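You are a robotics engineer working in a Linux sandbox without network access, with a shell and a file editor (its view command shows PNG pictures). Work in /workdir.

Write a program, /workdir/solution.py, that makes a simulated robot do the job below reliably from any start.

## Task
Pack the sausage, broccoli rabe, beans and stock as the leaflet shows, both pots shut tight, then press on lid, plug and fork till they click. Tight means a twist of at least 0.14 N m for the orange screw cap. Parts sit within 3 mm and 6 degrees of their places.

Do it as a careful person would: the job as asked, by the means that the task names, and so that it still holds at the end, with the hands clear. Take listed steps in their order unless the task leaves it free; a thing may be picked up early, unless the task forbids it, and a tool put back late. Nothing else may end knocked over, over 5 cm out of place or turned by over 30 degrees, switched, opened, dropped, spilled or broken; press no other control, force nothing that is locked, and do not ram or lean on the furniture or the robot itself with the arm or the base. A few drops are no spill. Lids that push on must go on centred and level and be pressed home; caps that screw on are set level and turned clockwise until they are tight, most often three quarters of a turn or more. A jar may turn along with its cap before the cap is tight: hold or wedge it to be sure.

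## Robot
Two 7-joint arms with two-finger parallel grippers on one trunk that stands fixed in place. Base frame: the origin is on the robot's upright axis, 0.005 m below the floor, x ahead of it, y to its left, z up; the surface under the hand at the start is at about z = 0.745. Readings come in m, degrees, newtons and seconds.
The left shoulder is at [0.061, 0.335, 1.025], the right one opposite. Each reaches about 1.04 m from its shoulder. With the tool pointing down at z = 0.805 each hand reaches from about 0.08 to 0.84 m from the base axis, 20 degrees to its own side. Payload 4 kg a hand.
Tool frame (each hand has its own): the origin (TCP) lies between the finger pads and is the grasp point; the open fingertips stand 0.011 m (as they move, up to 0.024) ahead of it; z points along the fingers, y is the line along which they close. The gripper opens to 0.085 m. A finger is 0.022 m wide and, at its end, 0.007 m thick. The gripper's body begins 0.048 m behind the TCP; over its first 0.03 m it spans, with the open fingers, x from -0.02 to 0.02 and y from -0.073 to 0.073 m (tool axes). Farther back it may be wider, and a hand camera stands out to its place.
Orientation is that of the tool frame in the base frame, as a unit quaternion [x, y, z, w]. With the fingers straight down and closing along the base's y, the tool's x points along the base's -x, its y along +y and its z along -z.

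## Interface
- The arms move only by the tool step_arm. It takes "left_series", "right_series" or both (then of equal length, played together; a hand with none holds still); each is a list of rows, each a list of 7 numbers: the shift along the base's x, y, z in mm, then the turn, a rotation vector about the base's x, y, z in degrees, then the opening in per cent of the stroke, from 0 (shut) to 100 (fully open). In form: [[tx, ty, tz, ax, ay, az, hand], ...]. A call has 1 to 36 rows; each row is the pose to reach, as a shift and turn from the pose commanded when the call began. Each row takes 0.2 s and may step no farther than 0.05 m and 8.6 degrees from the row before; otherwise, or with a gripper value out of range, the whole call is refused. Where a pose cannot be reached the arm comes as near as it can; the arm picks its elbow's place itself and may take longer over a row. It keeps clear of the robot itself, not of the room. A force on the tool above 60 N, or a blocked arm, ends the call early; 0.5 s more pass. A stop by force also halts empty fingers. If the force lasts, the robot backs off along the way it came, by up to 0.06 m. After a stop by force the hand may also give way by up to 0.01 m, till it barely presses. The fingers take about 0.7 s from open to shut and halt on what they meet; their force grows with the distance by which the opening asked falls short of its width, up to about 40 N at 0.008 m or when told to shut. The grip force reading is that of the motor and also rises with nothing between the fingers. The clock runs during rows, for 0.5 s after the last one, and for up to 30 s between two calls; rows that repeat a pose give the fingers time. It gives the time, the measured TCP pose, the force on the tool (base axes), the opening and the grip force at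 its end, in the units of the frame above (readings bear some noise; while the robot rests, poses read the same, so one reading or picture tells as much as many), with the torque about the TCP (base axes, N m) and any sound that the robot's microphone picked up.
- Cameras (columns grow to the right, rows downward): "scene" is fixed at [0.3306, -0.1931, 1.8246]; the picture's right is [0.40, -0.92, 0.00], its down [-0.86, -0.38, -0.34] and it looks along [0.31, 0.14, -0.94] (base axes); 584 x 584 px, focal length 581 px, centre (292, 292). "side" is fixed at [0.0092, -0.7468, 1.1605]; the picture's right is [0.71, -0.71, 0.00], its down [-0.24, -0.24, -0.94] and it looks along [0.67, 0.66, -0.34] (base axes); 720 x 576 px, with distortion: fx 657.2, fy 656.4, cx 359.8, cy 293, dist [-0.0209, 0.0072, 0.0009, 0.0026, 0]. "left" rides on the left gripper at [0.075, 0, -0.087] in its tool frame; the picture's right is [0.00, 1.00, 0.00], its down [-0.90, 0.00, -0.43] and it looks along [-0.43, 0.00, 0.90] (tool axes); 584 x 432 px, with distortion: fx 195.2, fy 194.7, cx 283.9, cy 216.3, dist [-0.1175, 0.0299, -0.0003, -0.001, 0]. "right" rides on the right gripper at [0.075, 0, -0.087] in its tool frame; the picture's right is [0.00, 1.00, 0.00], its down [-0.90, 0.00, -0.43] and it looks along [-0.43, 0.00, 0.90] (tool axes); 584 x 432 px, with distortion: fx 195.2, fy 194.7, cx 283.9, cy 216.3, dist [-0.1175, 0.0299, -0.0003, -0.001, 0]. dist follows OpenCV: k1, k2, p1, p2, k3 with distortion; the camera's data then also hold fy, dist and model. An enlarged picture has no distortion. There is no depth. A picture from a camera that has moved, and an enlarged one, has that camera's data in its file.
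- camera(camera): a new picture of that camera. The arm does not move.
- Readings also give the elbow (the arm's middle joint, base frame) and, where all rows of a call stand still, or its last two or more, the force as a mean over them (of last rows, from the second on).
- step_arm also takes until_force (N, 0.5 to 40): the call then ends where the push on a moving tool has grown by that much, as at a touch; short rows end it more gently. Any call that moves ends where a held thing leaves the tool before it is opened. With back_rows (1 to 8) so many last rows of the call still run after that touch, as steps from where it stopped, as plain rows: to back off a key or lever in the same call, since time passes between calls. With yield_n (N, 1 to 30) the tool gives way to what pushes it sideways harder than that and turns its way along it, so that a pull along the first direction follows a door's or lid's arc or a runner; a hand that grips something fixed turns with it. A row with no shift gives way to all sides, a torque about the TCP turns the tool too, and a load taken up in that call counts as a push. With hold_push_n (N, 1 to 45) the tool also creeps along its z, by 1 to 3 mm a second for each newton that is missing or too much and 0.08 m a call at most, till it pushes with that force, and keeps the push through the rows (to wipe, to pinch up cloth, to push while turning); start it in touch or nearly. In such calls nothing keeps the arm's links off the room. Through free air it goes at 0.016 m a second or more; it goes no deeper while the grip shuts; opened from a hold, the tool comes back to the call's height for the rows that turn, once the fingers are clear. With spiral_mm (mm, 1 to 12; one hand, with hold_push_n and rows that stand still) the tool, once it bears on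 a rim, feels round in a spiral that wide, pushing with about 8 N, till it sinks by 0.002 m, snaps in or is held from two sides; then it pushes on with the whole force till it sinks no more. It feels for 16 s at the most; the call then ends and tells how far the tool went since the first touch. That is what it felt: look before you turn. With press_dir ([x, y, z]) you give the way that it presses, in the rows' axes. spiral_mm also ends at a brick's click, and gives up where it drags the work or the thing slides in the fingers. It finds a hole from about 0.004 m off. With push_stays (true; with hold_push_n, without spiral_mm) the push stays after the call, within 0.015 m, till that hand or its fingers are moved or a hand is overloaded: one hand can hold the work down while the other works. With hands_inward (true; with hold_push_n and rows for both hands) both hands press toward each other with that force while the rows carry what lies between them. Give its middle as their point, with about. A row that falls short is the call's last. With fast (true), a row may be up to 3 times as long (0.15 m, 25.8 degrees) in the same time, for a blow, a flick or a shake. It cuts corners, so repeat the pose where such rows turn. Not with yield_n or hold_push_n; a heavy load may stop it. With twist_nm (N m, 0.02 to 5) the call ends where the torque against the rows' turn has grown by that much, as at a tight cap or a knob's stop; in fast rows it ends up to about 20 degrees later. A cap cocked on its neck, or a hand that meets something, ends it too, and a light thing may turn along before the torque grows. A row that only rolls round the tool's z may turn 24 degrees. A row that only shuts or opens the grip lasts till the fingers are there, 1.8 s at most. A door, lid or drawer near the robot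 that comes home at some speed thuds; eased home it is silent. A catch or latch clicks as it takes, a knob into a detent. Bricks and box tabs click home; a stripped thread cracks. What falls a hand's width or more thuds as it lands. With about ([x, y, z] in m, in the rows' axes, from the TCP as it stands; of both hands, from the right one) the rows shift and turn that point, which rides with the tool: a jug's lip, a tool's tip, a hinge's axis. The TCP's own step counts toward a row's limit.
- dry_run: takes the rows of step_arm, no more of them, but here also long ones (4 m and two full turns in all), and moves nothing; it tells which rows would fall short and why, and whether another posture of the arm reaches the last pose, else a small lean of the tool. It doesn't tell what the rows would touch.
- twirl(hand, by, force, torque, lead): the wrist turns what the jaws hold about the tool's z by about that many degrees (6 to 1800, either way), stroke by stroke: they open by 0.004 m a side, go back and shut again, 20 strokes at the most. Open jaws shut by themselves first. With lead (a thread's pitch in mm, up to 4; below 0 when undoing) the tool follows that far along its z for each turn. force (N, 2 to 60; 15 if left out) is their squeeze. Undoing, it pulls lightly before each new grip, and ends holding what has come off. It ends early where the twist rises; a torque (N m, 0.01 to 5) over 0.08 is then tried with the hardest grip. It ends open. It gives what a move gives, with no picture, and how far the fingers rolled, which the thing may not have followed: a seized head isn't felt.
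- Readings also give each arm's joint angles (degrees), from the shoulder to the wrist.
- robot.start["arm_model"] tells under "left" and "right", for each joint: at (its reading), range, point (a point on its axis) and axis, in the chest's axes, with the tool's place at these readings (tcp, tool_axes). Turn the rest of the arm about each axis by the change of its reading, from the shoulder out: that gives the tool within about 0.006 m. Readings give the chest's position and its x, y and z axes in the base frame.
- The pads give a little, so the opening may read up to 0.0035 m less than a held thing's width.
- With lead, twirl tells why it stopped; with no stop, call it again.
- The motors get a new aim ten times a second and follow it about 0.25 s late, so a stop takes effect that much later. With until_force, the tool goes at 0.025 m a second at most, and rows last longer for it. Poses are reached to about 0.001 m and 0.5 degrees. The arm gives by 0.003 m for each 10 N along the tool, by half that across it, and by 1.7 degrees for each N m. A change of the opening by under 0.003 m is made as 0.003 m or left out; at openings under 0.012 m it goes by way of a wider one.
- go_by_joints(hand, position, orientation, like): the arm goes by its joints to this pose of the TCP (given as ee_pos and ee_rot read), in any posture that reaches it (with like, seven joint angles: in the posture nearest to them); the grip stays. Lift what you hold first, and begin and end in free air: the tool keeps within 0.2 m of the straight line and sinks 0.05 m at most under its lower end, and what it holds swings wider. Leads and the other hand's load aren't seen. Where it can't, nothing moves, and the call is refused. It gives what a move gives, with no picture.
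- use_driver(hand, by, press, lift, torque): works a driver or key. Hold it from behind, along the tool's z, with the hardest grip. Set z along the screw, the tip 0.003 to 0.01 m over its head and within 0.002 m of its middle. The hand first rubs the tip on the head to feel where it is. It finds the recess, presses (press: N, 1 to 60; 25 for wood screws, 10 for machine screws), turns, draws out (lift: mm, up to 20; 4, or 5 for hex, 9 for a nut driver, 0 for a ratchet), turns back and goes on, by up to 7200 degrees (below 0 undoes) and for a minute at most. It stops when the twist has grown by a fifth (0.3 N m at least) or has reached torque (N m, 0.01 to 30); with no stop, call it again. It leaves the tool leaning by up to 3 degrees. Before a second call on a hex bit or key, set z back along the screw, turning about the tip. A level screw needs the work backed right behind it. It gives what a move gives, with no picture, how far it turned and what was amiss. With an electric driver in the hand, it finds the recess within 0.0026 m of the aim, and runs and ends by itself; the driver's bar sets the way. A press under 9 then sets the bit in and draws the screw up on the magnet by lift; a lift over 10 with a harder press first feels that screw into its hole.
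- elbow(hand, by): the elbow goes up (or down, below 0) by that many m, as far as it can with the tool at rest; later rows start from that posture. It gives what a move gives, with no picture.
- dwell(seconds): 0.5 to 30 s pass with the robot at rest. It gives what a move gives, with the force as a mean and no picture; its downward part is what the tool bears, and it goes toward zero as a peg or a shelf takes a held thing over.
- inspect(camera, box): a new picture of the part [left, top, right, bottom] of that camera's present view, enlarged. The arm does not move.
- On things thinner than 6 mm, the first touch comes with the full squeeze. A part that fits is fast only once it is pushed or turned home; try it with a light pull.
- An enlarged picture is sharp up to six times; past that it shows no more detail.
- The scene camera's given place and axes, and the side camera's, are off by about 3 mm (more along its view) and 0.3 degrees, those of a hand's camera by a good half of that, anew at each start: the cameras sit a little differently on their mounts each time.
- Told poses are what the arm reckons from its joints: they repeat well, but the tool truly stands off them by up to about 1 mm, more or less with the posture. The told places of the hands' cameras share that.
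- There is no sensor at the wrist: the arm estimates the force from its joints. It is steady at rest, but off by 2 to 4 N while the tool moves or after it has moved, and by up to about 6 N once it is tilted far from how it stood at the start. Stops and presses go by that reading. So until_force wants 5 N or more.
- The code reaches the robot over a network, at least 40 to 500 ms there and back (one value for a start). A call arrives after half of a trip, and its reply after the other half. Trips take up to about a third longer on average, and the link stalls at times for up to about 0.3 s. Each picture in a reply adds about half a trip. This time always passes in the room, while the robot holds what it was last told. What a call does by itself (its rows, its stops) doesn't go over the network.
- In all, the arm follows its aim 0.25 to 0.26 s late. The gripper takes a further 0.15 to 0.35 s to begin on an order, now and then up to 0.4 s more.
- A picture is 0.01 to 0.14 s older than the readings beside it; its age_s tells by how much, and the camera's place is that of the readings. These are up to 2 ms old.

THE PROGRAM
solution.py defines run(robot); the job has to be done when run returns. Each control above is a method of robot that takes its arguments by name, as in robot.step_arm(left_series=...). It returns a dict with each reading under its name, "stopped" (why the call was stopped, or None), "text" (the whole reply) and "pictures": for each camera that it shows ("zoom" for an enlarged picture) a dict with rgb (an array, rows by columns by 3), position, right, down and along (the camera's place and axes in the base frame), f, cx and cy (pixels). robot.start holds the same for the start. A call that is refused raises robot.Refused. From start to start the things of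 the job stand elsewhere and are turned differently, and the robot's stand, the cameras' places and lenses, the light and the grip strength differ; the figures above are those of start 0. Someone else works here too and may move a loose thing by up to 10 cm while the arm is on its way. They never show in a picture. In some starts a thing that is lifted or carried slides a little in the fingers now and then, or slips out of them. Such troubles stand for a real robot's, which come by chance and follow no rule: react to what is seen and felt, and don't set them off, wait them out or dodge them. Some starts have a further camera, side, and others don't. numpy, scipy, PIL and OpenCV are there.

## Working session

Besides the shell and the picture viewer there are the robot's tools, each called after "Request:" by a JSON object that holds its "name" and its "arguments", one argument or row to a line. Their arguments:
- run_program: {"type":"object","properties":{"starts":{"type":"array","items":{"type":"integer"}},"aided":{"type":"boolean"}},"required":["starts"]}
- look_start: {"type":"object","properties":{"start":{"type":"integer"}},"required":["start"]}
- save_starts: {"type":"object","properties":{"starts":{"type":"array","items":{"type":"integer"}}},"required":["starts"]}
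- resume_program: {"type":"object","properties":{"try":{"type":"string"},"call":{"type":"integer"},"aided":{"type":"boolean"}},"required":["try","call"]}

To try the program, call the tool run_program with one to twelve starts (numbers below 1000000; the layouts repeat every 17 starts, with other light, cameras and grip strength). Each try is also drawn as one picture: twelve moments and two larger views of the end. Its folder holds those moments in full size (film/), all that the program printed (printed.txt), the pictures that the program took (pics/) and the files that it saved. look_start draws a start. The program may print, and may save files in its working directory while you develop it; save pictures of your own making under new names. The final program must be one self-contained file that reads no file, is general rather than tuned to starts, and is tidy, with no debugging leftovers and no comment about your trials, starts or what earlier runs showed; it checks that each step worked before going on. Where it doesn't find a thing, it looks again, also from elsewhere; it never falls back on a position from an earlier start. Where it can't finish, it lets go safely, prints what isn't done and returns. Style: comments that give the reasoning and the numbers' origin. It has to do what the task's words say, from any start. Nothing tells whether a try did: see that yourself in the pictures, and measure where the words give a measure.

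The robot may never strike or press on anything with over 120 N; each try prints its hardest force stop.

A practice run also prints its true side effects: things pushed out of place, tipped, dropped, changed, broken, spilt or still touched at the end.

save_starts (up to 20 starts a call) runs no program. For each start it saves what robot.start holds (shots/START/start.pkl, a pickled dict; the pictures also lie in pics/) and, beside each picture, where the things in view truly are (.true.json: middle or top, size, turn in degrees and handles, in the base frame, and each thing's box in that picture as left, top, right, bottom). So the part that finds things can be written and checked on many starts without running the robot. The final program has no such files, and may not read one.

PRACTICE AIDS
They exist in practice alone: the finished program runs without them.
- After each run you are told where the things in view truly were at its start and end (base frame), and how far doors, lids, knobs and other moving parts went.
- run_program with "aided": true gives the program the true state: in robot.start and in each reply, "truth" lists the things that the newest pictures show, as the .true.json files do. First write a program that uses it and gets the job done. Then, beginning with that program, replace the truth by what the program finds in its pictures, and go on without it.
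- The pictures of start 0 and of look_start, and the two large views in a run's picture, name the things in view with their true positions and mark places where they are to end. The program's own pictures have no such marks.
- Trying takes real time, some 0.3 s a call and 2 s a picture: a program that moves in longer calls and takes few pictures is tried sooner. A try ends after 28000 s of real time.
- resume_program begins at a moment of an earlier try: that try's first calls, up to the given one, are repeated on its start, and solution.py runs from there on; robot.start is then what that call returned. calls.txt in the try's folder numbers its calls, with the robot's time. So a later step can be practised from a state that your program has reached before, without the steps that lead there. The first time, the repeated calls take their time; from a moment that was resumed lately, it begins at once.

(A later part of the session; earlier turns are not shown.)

Request:
{"name": "run_program", "arguments": {
  "starts": [0,1,2,5,6,8,9,12,14,15],
  "aided": true
}}

```text
start 0: the program ran to its end; ended at 626 s after 310 calls; force stops 0; side effects: none; picture: runs/033_start0/film.png
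truly, at the start (base frame, m): supper box middle [0.692, -0.08, 0.773], turned -100.0 degrees; divider middle [0.549, 0.041, 0.773], turned -12.0 degrees; divider middle [0.588, 0.033, 0.773], turned -12.0 degrees; browned sausage middle [0.505, -0.4, 0.758], turned 122.0 degrees; broccoli rabe bundle middle [0.789, -0.318, 0.763], turned -110.0 degrees; browned sausage middle [0.48, -0.261, 0.758], turned -158.0 degrees; broccoli rabe bundle middle [0.576, -0.307, 0.771], turned -67.0 degrees; browned sausage middle [0.76, -0.256, 0.77], turned 173.0 degrees; broccoli rabe bundle middle [0.764, -0.436, 0.764], turned 152.0 degrees; white bean pot middle [0.534, -0.101, 0.763], turned -109.0 degrees; chicken stock pot middle [0.49, -0.181, 0.767], turned -43.0 degrees; green pot lid middle [0.497, -0.307, 0.753], turned -100.0 degrees; orange screw cap middle [0.45, -0.377, 0.753], turned -98.0 degrees; box lid middle [0.778, 0.177, 0.762], turned -10.0 degrees; vent plug middle [0.489, 0.036, 0.755], turned -122.0 degrees; travel fork middle [0.555, 0.33, 0.752], turned -86.0 degrees
truly, at the end (base frame, m): supper box middle [0.692, -0.081, 0.773], turned -100.0 degrees; divider middle [0.695, -0.067, 0.772], turned -100.0 degrees; divider middle [0.682, -0.134, 0.772], turned -100.0 degrees; browned sausage middle [0.505, -0.4, 0.758], turned 122.0 degrees; broccoli rabe bundle middle [0.789, -0.318, 0.763], turned -110.0 degrees; browned sausage middle [0.48, -0.261, 0.758], turned -158.0 degrees; broccoli rabe bundle middle [0.576, -0.307, 0.771], turned -67.0 degrees; browned sausage middle [0.76, -0.256, 0.77], turned 173.0 degrees; broccoli rabe bundle middle [0.764, -0.436, 0.764], turned 152.0 degrees; white bean pot middle [0.534, -0.101, 0.763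], turned -109.0 degrees; chicken stock pot middle [0.49, -0.181, 0.767], turned -43.0 degrees; green pot lid middle [0.497, -0.307, 0.753], turned -100.0 degrees; orange screw cap middle [0.45, -0.377, 0.753], turned -98.0 degrees; box lid middle [0.692, -0.081, 0.81], turned -100.0 degrees; vent plug middle [0.207, 0.109, 0.056], turned -54.0 degrees; travel fork middle [0.639, -0.082, 0.812], turned -100.0 degrees

start 1: the program ran to its end; ended at 608 s after 344 calls; force stops 0; side effects: none; picture: runs/033_start1/film.png
truly, at the start (base frame, m): supper box middle [0.746, 0.083, 0.759], turned -91.0 degrees; divider middle [0.537, 0.128, 0.759], turned -2.0 degrees; divider middle [0.577, 0.127, 0.759], turned -2.0 degrees; browned sausage middle [0.654, -0.27, 0.755], turned -96.0 degrees; broccoli rabe bundle middle [0.596, -0.172, 0.749], turned 77.0 degrees; browned sausage middle [0.564, -0.273, 0.743], turned -178.0 degrees; broccoli rabe bundle middle [0.72, -0.081, 0.75], turned -173.0 degrees; browned sausage middle [0.851, -0.291, 0.743], turned -107.0 degrees; broccoli rabe bundle middle [0.716, -0.158, 0.757], turned 133.0 degrees; white bean pot middle [0.502, -0.001, 0.749], turned -179.0 degrees; chicken stock pot middle [0.562, -0.085, 0.753], turned -176.0 degrees; green pot lid middle [0.557, -0.204, 0.738], turned 174.0 degrees; orange screw cap middle [0.5, -0.13, 0.738], turned -91.0 degrees; box lid middle [0.695, 0.334, 0.748], turned -2.0 degrees; vent plug middle [0.47, 0.277, 0.739], turned -117.0 degrees; travel fork middle [0.502, 0.394, 0.737], turned -87.0 degrees
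truly, at the end (base frame, m): supper box middle [0.742, 0.082, 0.759], turned -92.0 degrees; divider middle [0.741, 0.028, 0.758], turned 88.0 degrees; divider middle [0.742, 0.096, 0.758], turned 88.0 degrees; browned sausage middle [0.654, -0.27, 0.755], turned -96.0 degrees; broccoli rabe bundle middle [0.596, -0.172, 0.749], turned 77.0 degrees; browned sausage middle [0.564, -0.273, 0.743], turned -178.0 degrees; broccoli rabe bundle middle [0.72, -0.081, 0.75], turned -173.0 degrees; browned sausage middle [0.851, -0.291, 0.743], turned -107.0 degrees; broccoli rabe bundle middle [0.716, -0.158, 0.757], turned 133.0 degrees; white bean pot middle [0.502, -0.001, 0.749], turned -179.0 degrees; chicken stock pot middle [0.562, -0.085, 0.753], turned -176.0 degrees; green pot lid middle [0.557, -0.204, 0.738], turned 174.0 degrees; orange screw cap middle [0.5, -0.13, 0.738], turned -91.0 degrees; box lid middle [0.742, 0.082, 0.796], turned -92.0 degrees; vent plug middle [0.789, 0.15, 0.797], turned 141.0 degrees; travel fork middle [0.69, 0.073, 0.797], turned -92.0 degrees

start 2: the program ran to its end; ended at 836 s after 403 calls; force stops 0; side effects: none; picture: runs/033_start2/film.png
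truly, at the start (base frame, m): supper box middle [0.558, 0.132, 0.769], turned -83.0 degrees; divider middle [0.369, 0.15, 0.769], turned 17.0 degrees; divider middle [0.407, 0.161, 0.769], turned 17.0 degrees; browned sausage middle [0.57, -0.097, 0.766], turned -71.0 degrees; broccoli rabe bundle middle [0.626, -0.215, 0.767], turned 145.0 degrees; browned sausage middle [0.651, -0.059, 0.766], turned 103.0 degrees; broccoli rabe bundle middle [0.407, -0.286, 0.755], turned 139.0 degrees; browned sausage middle [0.755, -0.106, 0.762], turned 31.0 degrees; broccoli rabe bundle middle [0.471, -0.078, 0.755], turned 6.0 degrees; white bean pot middle [0.343, -0.072, 0.759], turned 155.0 degrees; chicken stock pot middle [0.418, 0.008, 0.763], turned -87.0 degrees; green pot lid middle [0.406, -0.159, 0.749], turned -113.0 degrees; orange screw cap middle [0.433, -0.241, 0.749], turned -65.0 degrees; box lid middle [0.498, 0.385, 0.758], turned 14.0 degrees; vent plug middle [0.321, 0.323, 0.751], turned -130.0 degrees; travel fork middle [0.284, 0.416, 0.748], turned 116.0 degrees
truly, at the end (base frame, m): supper box middle [0.558, 0.132, 0.769], turned -83.0 degrees; divider middle [0.565, 0.08, 0.768], turned -83.0 degrees; divider middle [0.556, 0.147, 0.768], turned 97.0 degrees; browned sausage middle [0.57, -0.097, 0.766], turned -71.0 degrees; broccoli rabe bundle middle [0.626, -0.215, 0.767], turned 145.0 degrees; browned sausage middle [0.651, -0.059, 0.766], turned 103.0 degrees; broccoli rabe bundle middle [0.407, -0.286, 0.755], turned 139.0 degrees; browned sausage middle [0.755, -0.106, 0.762], turned 31.0 degrees; broccoli rabe bundle middle [0.471, -0.078, 0.755], turned 6.0 degrees; white bean pot middle [0.343, -0.072, 0.759], turned 155.0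 degrees; chicken stock pot middle [0.418, 0.008, 0.763], turned -87.0 degrees; green pot lid middle [0.406, -0.159, 0.749], turned -113.0 degrees; orange screw cap middle [0.433, -0.241, 0.749], turned -65.0 degrees; box lid middle [0.558, 0.132, 0.806], turned -83.0 degrees; vent plug middle [0.594, 0.207, 0.808], turned 32.0 degrees; travel fork middle [0.508, 0.116, 0.808], turned -83.0 degrees

start 5: the program ran to its end; ended at 1499 s after 692 calls; force stops 0; side effects: none; picture: runs/033_start5/film.png
truly, at the start (base frame, m): supper box middle [0.711, 0.108, 0.759], turned -82.0 degrees; divider middle [0.536, 0.086, 0.759], turned -6.0 degrees; divider middle [0.576, 0.081, 0.759], turned -6.0 degrees; browned sausage middle [0.744, -0.259, 0.756], turned 141.0 degrees; broccoli rabe bundle middle [0.493, -0.12, 0.745], turned 143.0 degrees; browned sausage middle [0.913, -0.228, 0.75], turned 154.0 degrees; broccoli rabe bundle middle [0.566, -0.333, 0.745], turned -104.0 degrees; browned sausage middle [0.759, -0.121, 0.756], turned 111.0 degrees; broccoli rabe bundle middle [0.612, -0.173, 0.745], turned 100.0 degrees; white bean pot middle [0.455, 0.134, 0.749], turned -96.0 degrees; chicken stock pot middle [0.545, -0.256, 0.753], turned -2.0 degrees; green pot lid middle [0.608, -0.102, 0.739], turned -180.0 degrees; orange screw cap middle [0.645, -0.245, 0.739], turned 106.0 degrees; box lid middle [0.639, 0.397, 0.748], turned 180.0 degrees; vent plug middle [0.409, 0.387, 0.741], turned 59.0 degrees; travel fork middle [0.466, 0.352, 0.738], turned -87.0 degrees
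truly, at the end (base frame, m): supper box middle [0.737, 0.143, 0.759], turned -82.0 degrees; divider middle [0.744, 0.091, 0.758], turned 98.0 degrees; divider middle [0.736, 0.158, 0.758], turned -82.0 degrees; browned sausage middle [0.744, -0.259, 0.756], turned 141.0 degrees; broccoli rabe bundle middle [0.493, -0.12, 0.745], turned 143.0 degrees; browned sausage middle [0.913, -0.228, 0.75], turned 154.0 degrees; broccoli rabe bundle middle [0.566, -0.333, 0.745], turned -104.0 degrees; browned sausage middle [0.759, -0.121, 0.756], turned 111.0 degrees; broccoli rabe bundle middle [0.612, -0.173, 0.745], turned 100.0 degrees; white bean pot middle [0.455, 0.134, 0.749], turned -96.0 degrees; chicken stock pot middle [0.545, -0.256, 0.753], turned -2.0 degrees; green pot lid middle [0.608, -0.102, 0.739], turned -180.0 degrees; orange screw cap middle [0.645, -0.245, 0.739], turned 106.0 degrees; box lid middle [0.737, 0.143, 0.797], turned 98.0 degrees; vent plug middle [0.77, 0.219, 0.801], turned 67.0 degrees; travel fork middle [0.686, 0.126, 0.798], turned -82.0 degrees

start 6: the program ran to its end; ended at 1092 s after 512 calls; force stops 0; side effects: none; picture: runs/033_start6/film.png
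truly, at the start (base frame, m): supper box middle [0.573, 0.218, 0.77], turned -70.0 degrees; divider middle [0.37, 0.197, 0.77], turned 15.0 degrees; divider middle [0.408, 0.207, 0.77], turned 15.0 degrees; browned sausage middle [0.518, -0.197, 0.754], turned 125.0 degrees; broccoli rabe bundle middle [0.488, -0.121, 0.756], turned 151.0 degrees; browned sausage middle [0.58, -0.108, 0.766], turned -118.0 degrees; broccoli rabe bundle middle [0.388, -0.079, 0.756], turned 11.0 degrees; browned sausage middle [0.766, -0.066, 0.754], turned -103.0 degrees; broccoli rabe bundle middle [0.615, -0.195, 0.768], turned 19.0 degrees; white bean pot middle [0.448, 0.076, 0.76], turned 174.0 degrees; chicken stock pot middle [0.386, 0.003, 0.764], turned -76.0 degrees; green pot lid middle [0.375, -0.161, 0.749], turned 60.0 degrees; orange screw cap middle [0.476, -0.22, 0.749], turned -78.0 degrees; box lid middle [0.45, 0.481, 0.759], turned 18.0 degrees; vent plug middle [0.286, 0.243, 0.751], turned 115.0 degrees; travel fork middle [0.272, 0.409, 0.748], turned 105.0 degrees
truly, at the end (base frame, m): supper box middle [0.584, 0.242, 0.77], turned -71.0 degrees; divider middle [0.603, 0.192, 0.769], turned 109.0 degrees; divider middle [0.58, 0.256, 0.769], turned 109.0 degrees; browned sausage middle [0.518, -0.197, 0.754], turned 125.0 degrees; broccoli rabe bundle middle [0.488, -0.121, 0.756], turned 151.0 degrees; browned sausage middle [0.58, -0.108, 0.766], turned -118.0 degrees; broccoli rabe bundle middle [0.388, -0.079, 0.756], turned 11.0 degrees; browned sausage middle [0.766, -0.066, 0.754], turned -103.0 degrees; broccoli rabe bundle middle [0.615, -0.195, 0.768], turned 19.0 degrees; white bean pot middle [0.446, 0.074, 0.76], turned 175.0 degrees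; chicken stock pot middle [0.386, 0.003, 0.764], turned -76.0 degrees; green pot lid middle [0.375, -0.161, 0.749], turned 60.0 degrees; orange screw cap middle [0.476, -0.22, 0.749], turned -78.0 degrees; box lid middle [0.584, 0.242, 0.807], turned -70.0 degrees; vent plug middle [0.298, 0.294, 0.75], turned -140.0 degrees; travel fork middle [0.539, 0.215, 0.808], turned -70.0 degrees

start 8: the program ran to its end; ended at 615 s after 338 calls; force stops 0; side effects: none; picture: runs/033_start8/film.png
truly, at the start (base frame, m): supper box middle [0.6, -0.017, 0.768], turned -94.0 degrees; divider middle [0.416, 0.028, 0.768], turned 3.0 degrees; divider middle [0.456, 0.03, 0.768], turned 3.0 degrees; browned sausage middle [0.672, -0.262, 0.765], turned -96.0 degrees; broccoli rabe bundle middle [0.468, -0.26, 0.754], turned -99.0 degrees; browned sausage middle [0.598, -0.25, 0.765], turned -73.0 degrees; broccoli rabe bundle middle [0.753, -0.361, 0.754], turned -121.0 degrees; browned sausage middle [0.352, -0.261, 0.753], turned 70.0 degrees; broccoli rabe bundle middle [0.652, -0.356, 0.766], turned 22.0 degrees; white bean pot middle [0.434, -0.135, 0.758], turned -34.0 degrees; chicken stock pot middle [0.349, 0.041, 0.762], turned 7.0 degrees; green pot lid middle [0.439, -0.37, 0.748], turned -132.0 degrees; orange screw cap middle [0.349, -0.387, 0.748], turned 47.0 degrees; box lid middle [0.638, 0.294, 0.757], turned 8.0 degrees; vent plug middle [0.492, 0.142, 0.75], turned 5.0 degrees; travel fork middle [0.422, 0.275, 0.747], turned -94.0 degrees
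truly, at the end (base frame, m): supper box middle [0.6, -0.018, 0.768], turned -94.0 degrees; divider middle [0.602, -0.003, 0.767], turned 86.0 degrees; divider middle [0.598, -0.071, 0.767], turned -94.0 degrees; browned sausage middle [0.672, -0.262, 0.765], turned -96.0 degrees; broccoli rabe bundle middle [0.468, -0.26, 0.754], turned -99.0 degrees; browned sausage middle [0.598, -0.25, 0.765], turned -73.0 degrees; broccoli rabe bundle middle [0.753, -0.361, 0.754], turned -121.0 degrees; browned sausage middle [0.352, -0.261, 0.753], turned 70.0 degrees; broccoli rabe bundle middle [0.652, -0.356, 0.766], turned 22.0 degrees; white bean pot middle [0.434, -0.135, 0.758], turned -34.0 degrees; chicken stock pot middle [0.349, 0.041, 0.762], turned 7.0 degrees; green pot lid middle [0.439, -0.37, 0.748], turned -132.0 degrees; orange screw cap middle [0.349, -0.387, 0.748], turned 47.0 degrees; box lid middle [0.6, -0.018, 0.805], turned -93.0 degrees; vent plug middle [0.649, 0.05, 0.807], turned 99.0 degrees; travel fork middle [0.547, -0.024, 0.807], turned -94.0 degrees

start 9: the program ran to its end; ended at 741 s after 415 calls; force stops 0; side effects: none; picture: runs/033_start9/film.png
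truly, at the start (base frame, m): supper box middle [0.579, 0.136, 0.763], turned -85.0 degrees; divider middle [0.36, 0.184, 0.763], turned 1.0 degrees; divider middle [0.4, 0.184, 0.763], turned 1.0 degrees; browned sausage middle [0.499, -0.127, 0.76], turned -117.0 degrees; broccoli rabe bundle middle [0.371, -0.101, 0.749], turned 158.0 degrees; browned sausage middle [0.599, -0.264, 0.755], turned -91.0 degrees; broccoli rabe bundle middle [0.412, -0.258, 0.749], turned 111.0 degrees; browned sausage middle [0.746, -0.191, 0.748], turned 59.0 degrees; broccoli rabe bundle middle [0.677, -0.054, 0.761], turned -66.0 degrees; white bean pot middle [0.421, 0.041, 0.753], turned 4.0 degrees; chicken stock pot middle [0.323, 0.022, 0.757], turned -16.0 degrees; green pot lid middle [0.396, -0.144, 0.743], turned 146.0 degrees; orange screw cap middle [0.354, -0.048, 0.743], turned 139.0 degrees; box lid middle [0.542, 0.4, 0.752], turned 8.0 degrees; vent plug middle [0.313, 0.152, 0.745], turned 24.0 degrees; travel fork middle [0.338, 0.416, 0.742], turned -76.0 degrees
truly, at the end (base frame, m): supper box middle [0.581, 0.135, 0.763], turned -85.0 degrees; divider middle [0.585, 0.082, 0.762], turned -85.0 degrees; divider middle [0.579, 0.15, 0.762], turned 95.0 degrees; browned sausage middle [0.499, -0.127, 0.76], turned -117.0 degrees; broccoli rabe bundle middle [0.371, -0.101, 0.749], turned 158.0 degrees; browned sausage middle [0.599, -0.264, 0.755], turned -91.0 degrees; broccoli rabe bundle middle [0.412, -0.258, 0.749], turned 111.0 degrees; browned sausage middle [0.746, -0.191, 0.748], turned 59.0 degrees; broccoli rabe bundle middle [0.677, -0.054, 0.761], turned -66.0 degrees; white bean pot middle [0.421, 0.041, 0.753], turned 4.0 degrees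; chicken stock pot middle [0.323, 0.022, 0.757], turned -16.0 degrees; green pot lid middle [0.396, -0.144, 0.743], turned 146.0 degrees; orange screw cap middle [0.354, -0.048, 0.743], turned 139.0 degrees; box lid middle [0.581, 0.135, 0.8], turned -85.0 degrees; vent plug middle [0.62, 0.208, 0.802], turned 165.0 degrees; travel fork middle [0.53, 0.121, 0.802], turned -85.0 degrees

start 12: the program ran to its end; ended at 636 s after 351 calls; force stops 0; side effects: none; picture: runs/033_start12/film.png
truly, at the start (base frame, m): supper box middle [0.614, 0.155, 0.769], turned -79.0 degrees; divider middle [0.419, 0.167, 0.769], turned 1.0 degrees; divider middle [0.459, 0.167, 0.769], turned 1.0 degrees; browned sausage middle [0.406, -0.189, 0.754], turned -85.0 degrees; broccoli rabe bundle middle [0.465, -0.255, 0.755], turned -178.0 degrees; browned sausage middle [0.732, -0.039, 0.754], turned -83.0 degrees; broccoli rabe bundle middle [0.652, -0.223, 0.767], turned 25.0 degrees; browned sausage middle [0.578, -0.016, 0.754], turned -167.0 degrees; broccoli rabe bundle middle [0.797, -0.185, 0.755], turned -125.0 degrees; white bean pot middle [0.465, -0.042, 0.759], turned 155.0 degrees; chicken stock pot middle [0.369, 0.03, 0.763], turned 81.0 degrees; green pot lid middle [0.447, -0.167, 0.749], turned -72.0 degrees; orange screw cap middle [0.385, -0.087, 0.749], turned 21.0 degrees; box lid middle [0.552, 0.442, 0.758], turned -2.0 degrees; vent plug middle [0.347, 0.214, 0.751], turned 151.0 degrees; travel fork middle [0.358, 0.445, 0.748], turned -80.0 degrees
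truly, at the end (base frame, m): supper box middle [0.612, 0.153, 0.769], turned -80.0 degrees; divider middle [0.622, 0.101, 0.768], turned 100.0 degrees; divider middle [0.61, 0.168, 0.768], turned 100.0 degrees; browned sausage middle [0.406, -0.189, 0.754], turned -85.0 degrees; broccoli rabe bundle middle [0.465, -0.255, 0.755], turned -178.0 degrees; browned sausage middle [0.732, -0.039, 0.754], turned -83.0 degrees; broccoli rabe bundle middle [0.652, -0.223, 0.767], turned 25.0 degrees; browned sausage middle [0.578, -0.016, 0.754], turned -167.0 degrees; broccoli rabe bundle middle [0.797, -0.185, 0.755], turned -125.0 degrees; white bean pot middle [0.465, -0.042, 0.759], turned 155.0 degrees; chicken stock pot middle [0.369, 0.03, 0.763], turned 81.0 degrees; green pot lid middle [0.447, -0.167, 0.749], turned -72.0 degrees; orange screw cap middle [0.385, -0.087, 0.749], turned 21.0 degrees; box lid middle [0.612, 0.153, 0.807], turned -80.0 degrees; vent plug middle [0.644, 0.23, 0.808], turned 171.0 degrees; travel fork middle [0.563, 0.134, 0.808], turned -80.0 degrees

start 14: the program ran to its end; ended at 1142 s after 533 calls; force stops 0; side effects: none; picture: runs/033_start14/film.png
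truly, at the start (base frame, m): supper box middle [0.741, -0.133, 0.767], turned -115.0 degrees; divider middle [0.563, -0.035, 0.767], turned -13.0 degrees; divider middle [0.602, -0.044, 0.767], turned -13.0 degrees; browned sausage middle [0.784, -0.409, 0.76], turned -14.0 degrees; broccoli rabe bundle middle [0.517, -0.426, 0.753], turned -146.0 degrees; browned sausage middle [0.515, -0.332, 0.752], turned 124.0 degrees; broccoli rabe bundle middle [0.413, -0.46, 0.753], turned 112.0 degrees; browned sausage middle [0.669, -0.49, 0.764], turned 18.0 degrees; broccoli rabe bundle middle [0.792, -0.539, 0.753], turned -44.0 degrees; white bean pot middle [0.544, -0.208, 0.757], turned -17.0 degrees; chicken stock pot middle [0.489, -0.137, 0.761], turned 166.0 degrees; green pot lid middle [0.496, -0.379, 0.747], turned -103.0 degrees; orange screw cap middle [0.413, -0.414, 0.747], turned -57.0 degrees; box lid middle [0.783, 0.149, 0.756], turned -10.0 degrees; vent plug middle [0.516, -0.014, 0.749], turned -17.0 degrees; travel fork middle [0.626, 0.277, 0.746], turned -118.0 degrees
truly, at the end (base frame, m): supper box middle [0.741, -0.134, 0.767], turned -115.0 degrees; divider middle [0.747, -0.12, 0.766], turned -115.0 degrees; divider middle [0.718, -0.182, 0.766], turned -115.0 degrees; browned sausage middle [0.784, -0.409, 0.76], turned -14.0 degrees; broccoli rabe bundle middle [0.517, -0.426, 0.753], turned -146.0 degrees; browned sausage middle [0.515, -0.332, 0.752], turned 124.0 degrees; broccoli rabe bundle middle [0.413, -0.46, 0.753], turned 112.0 degrees; browned sausage middle [0.669, -0.49, 0.764], turned 18.0 degrees; broccoli rabe bundle middle [0.792, -0.539, 0.753], turned -44.0 degrees; white bean pot middle [0.544, -0.208,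 0.757], turned -17.0 degrees; chicken stock pot middle [0.489, -0.137, 0.761], turned 166.0 degrees; green pot lid middle [0.496, -0.379, 0.747], turned -103.0 degrees; orange screw cap middle [0.413, -0.414, 0.747], turned -57.0 degrees; box lid middle [0.741, -0.134, 0.805], turned -115.0 degrees; vent plug middle [0.811, -0.09, 0.806], turned -171.0 degrees; travel fork middle [0.689, -0.121, 0.806], turned -115.0 degrees

start 15: the program ran to its end; ended at 585 s after 299 calls; force stops 0; side effects: none; picture: runs/033_start15/film.png
truly, at the start (base frame, m): supper box middle [0.65, 0.124, 0.765], turned 81.0 degrees; divider middle [0.435, 0.115, 0.765], turned 22.0 degrees; divider middle [0.472, 0.129, 0.765], turned 22.0 degrees; browned sausage middle [0.508, -0.137, 0.749], turned -89.0 degrees; broccoli rabe bundle middle [0.409, -0.225, 0.751], turned 80.0 degrees; browned sausage middle [0.614, -0.141, 0.761], turned 125.0 degrees; broccoli rabe bundle middle [0.772, -0.262, 0.751], turned 98.0 degrees; browned sausage middle [0.717, -0.094, 0.761], turned -175.0 degrees; broccoli rabe bundle middle [0.727, -0.158, 0.763], turned -149.0 degrees; white bean pot middle [0.463, -0.047, 0.755], turned -80.0 degrees; chicken stock pot middle [0.492, -0.265, 0.759], turned 44.0 degrees; green pot lid middle [0.458, -0.152, 0.744], turned -81.0 degrees; orange screw cap middle [0.39, -0.076, 0.744], turned 78.0 degrees; box lid middle [0.63, 0.429, 0.754], turned -176.0 degrees; vent plug middle [0.467, 0.327, 0.747], turned -173.0 degrees; travel fork middle [0.456, 0.463, 0.743], turned -88.0 degrees
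truly, at the end (base frame, m): supper box middle [0.651, 0.123, 0.765], turned 82.0 degrees; divider middle [0.649, 0.108, 0.764], turned -98.0 degrees; divider middle [0.659, 0.175, 0.764], turned 82.0 degrees; browned sausage middle [0.508, -0.137, 0.749], turned -89.0 degrees; broccoli rabe bundle middle [0.409, -0.225, 0.751], turned 80.0 degrees; browned sausage middle [0.614, -0.141, 0.761], turned 125.0 degrees; broccoli rabe bundle middle [0.772, -0.262, 0.751], turned 98.0 degrees; browned sausage middle [0.717, -0.094, 0.761], turned -175.0 degrees; broccoli rabe bundle middle [0.727, -0.158, 0.763], turned -149.0 degrees; white bean pot middle [0.528, -0.048, 0.755], turned -78.0 degrees; chicken stock pot middle [0.492, -0.265, 0.759], turned 44.0 degrees; green pot lid middle [0.458, -0.152, 0.744], turned -81.0 degrees; orange screw cap middle [0.39, -0.076, 0.744], turned 78.0 degrees; box lid middle [0.651, 0.123, 0.802], turned 82.0 degrees; vent plug middle [0.596, 0.06, 0.804], turned 167.0 degrees; travel fork middle [0.704, 0.126, 0.804], turned 82.0 degrees
```

```bash
cd /workdir; ls; cd dev; OMP_NUM_THREADS=1 python sum.py 033
```

```text
build.sh
dev
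pics
runs
shots
solution.py
src
start0
tmp
0 (L0) div/r3=0.3..=0.6 p p* plu/r4 (287 thud, thud) [289 DROP 7] k SWEEP k [516 SKIP] for/l4 (541 thud) [542 DROP 5] k E:for(z0 e1 t0/0). [626 JUDGE 16 sau bro sau bro sau bro bea sto gre ora plu]
1 (L1) div/l5=0.1. box/l11 [179 DROP 4] k E:box(z0 e1 t0/0) box/l7=0.9. E:PLU(z1 e1 t99/98) PLU/l17 > E:PLU(z-0 e1 t99/98) PLU/l18 > E:plu(z-0 e1 t0/0) plu/l4 [424 DROP 16] k E:plu(z1 e2 t0/0). for/l4 [519 DROP 5] k E:for(z0 e1 t0/0). [608 JUDGE 16 sau bro sau bro sau bro bea sto gre ora]
2 (L2) div/l1=0.0 div/l1 [165 DROP 15] k E:DIV(z32 e1 t87/93) DIV/l10 HAND=0.0 box/l1 [298 box lid has been moved] E:box(z-0 e0 t0/0) box/l1 [346 DROP 18] k E:box(z54 e1 t4/4). p p* plu/l1 (466 thud) [468 DROP 8] k E:PLU(z5 e4 t97/180) PLU/r16 [537 jaws missed plug] E:PLU(z0 e3 t99/180) PLU/l15 > E:PLU(z-0 e1 t99/99) PLU/l14 > E:plu(z-0 e0 t0/0).. [836 JUDGE 16 divid[-0.1, 0.9, -0.0] y0 t180 sau bro sau bro sau bro bea sto gre ora]
5 (L5) div/l3 [140 DROP 20] k E:DIV(z14 e3 t90/90) DIV/l12 HAND=0.2. box/l8 [342 DROP 14] k E:box(z44 e1 t16/17). plu/l2 [452 DROP 15] k E:PLU(z0 e1 t99/99) PLU/l17 > E:plu(z-1 e1 t0/0). p p p p [641 plug has not clicked] E:plu(z61 e2 t0/0). p p p p [748 plug has not clicked] E:plu(z60 e2 t0/0). p p p p [853 plug has not clicked] E:plu(z61 e2 t0/0). p p p p [968 plug has not clicked] E:plu(z61 e2 t0/0). p p p p [1074 plug has not clicked] [1074 SKIP] for/l3 [1101 DROP 12] k E:for(z0 e2 t0/0) SLIDE for/l8 [1183 fork has been moved] E:for(z-0 e1 t0/0). p p p p [1304 fork has not clicked] E:For(z59 e1 t180/0) For/r17 HAND=0.3 p p p p [1498 JUDGE 16 divid[-0.1, 1.2, -0.0] y0 t180 sau bro sau bro sau bro bea sto gre ora box l[0.0, 0.0, 1.0] y-180 t0 plug[-0.4, -1.3, 2.8] y0 t0 fork[-0.6, -0.9, -0.2] y0 t180]
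6 (L6) div/l1=0.0 div/l1 [133 DROP 13] k E:DIV(z11 e3 t108/105) DRAG E:DIV(z4 e3 t95/97) SLIDE DIV/r8 HAND=0.0 box/l5 [325 DROP 17] k E:box(z55 e0 t0/0). p p* plu/l2 (423 thud) [425 DROP 7] k E:PLU(z-1 e1 t99/99) DRAG E:PLU(z-1 e1 t99/98) DRAG E:PLU(z-0 e0 t99/98) DRAG E:PLU(z-0 e0 t99/98) DRAG E:PLU(z-0 e1 t99/98) DRAG E:PLU(z-1 e1 t99/98) DRAG E:PLU(z-0 e1 t99/98) [786 SKIP] for/l8 [824 DROP 18] k E:FOR(z3 e4 t90/90) FOR/l13 HAND=0.1=0.1 p p p p [966 fork has not clicked] E:For(z60 e1 t180/180) For/r12 HAND*=0.2 [1092 JUDGE 16 divid[0.9, 1.2, -0.0] y0 t180 sau bro sau bro sau bro bea sto gre ora plu]
8 (L8) div/r1=0.0.. plu/l1 [209 DROP 6] k E:PLU(z0 e3 t99/180) PLU/r16 > E:PLU(z-1 e2 t99/99) PLU/l15 > E:PLU(z-1 e2 t99/99) PLU/l15 > E:plu(z-0 e1 t0/0). for/l3 [510 DROP 14] k E:for(z59 e1 t0/0). [615 JUDGE 16 sau bro sau bro sau bro bea sto gre ora]
9 (L9) div/l2 [109 DROP 18] k E:DIV(z14 e1 t88/90) DIV/r10 HAND=0.0 div/l2 [236 DROP 5] k E:DIV(z17 e0 t88/90) DIV/r4 HAND=0.2 box/l5 [363 DROP 7] k E:box(z-0 e0 t0/0). plu/l0 [442 DROP 11] k E:PLU(z1 e0 t99/99) PLU/l23 > E:PLU(z1 e0 t99/99) PLU/l14 > E:plu(z-1 e0 t0/0). E:for(z0 e1 t0/0) for/l3 [667 DROP 11] k E:for(z0 e0 t0/0). [741 JUDGE 16 sau bro sau bro sau bro bea sto gre ora]
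12 (L12) div/l2=0.0. box/l5 [189 DROP 15] k E:box(z56 e0 t0/0). plu/l0 [281 DROP 9] k E:plu(z17 e1 t1/0). for/l3 [388 DROP 17] k E:for(z0 e1 t0/180). p p p p [497 fork has not clicked] E:For(z60 e1 t180/180) For/r9 HAND*=0.4 [636 JUDGE 16 sau bro sau bro sau bro bea sto gre ora]
14 (L14) div/r3=0.1. box/l27 >. p p* plu/r6 [329 DROP 14] k E:PLU(z60 e1 t99/99) DRAG E:PLU(z61 e1 t99/98) DRAG E:PLU(z61 e1 t99/98) PLU/l35 > (488 reach) E:PLU(z1 e1 t99/98) PLU/r18 > E:plu(z11 e1 t0/0). for/r9 [679 DROP 7] k E:for(z0 e3 t0/129) for/l11 [760 jaws missed fork] E:for(z1 e1 t0/180) for/l11 >. p p p p [921 fork has not clicked] E:For(z59 e1 t180/180) For/r19 > E:For(z0 e1 t180/180) For/l3 HAND=0.3 p* [1141 JUDGE 16 sau bro sau bro sau bro bea sto gre ora]
15 (L15) div/l1=0.0 div/l1 [160 DROP 4] k E:DIV(z3 e1 t79/97) DIV/r4 HAND=0.1 box/l6 [312 DROP 13] k E:box(z41 e2 t15/16). k E:plu(z0 e1 t0/0). for/l4 [484 DROP 6] k E:for(z1 e2 t0/0). [584 JUDGE 16 sau bro sau bro sau bro bea sto gre ora]
```

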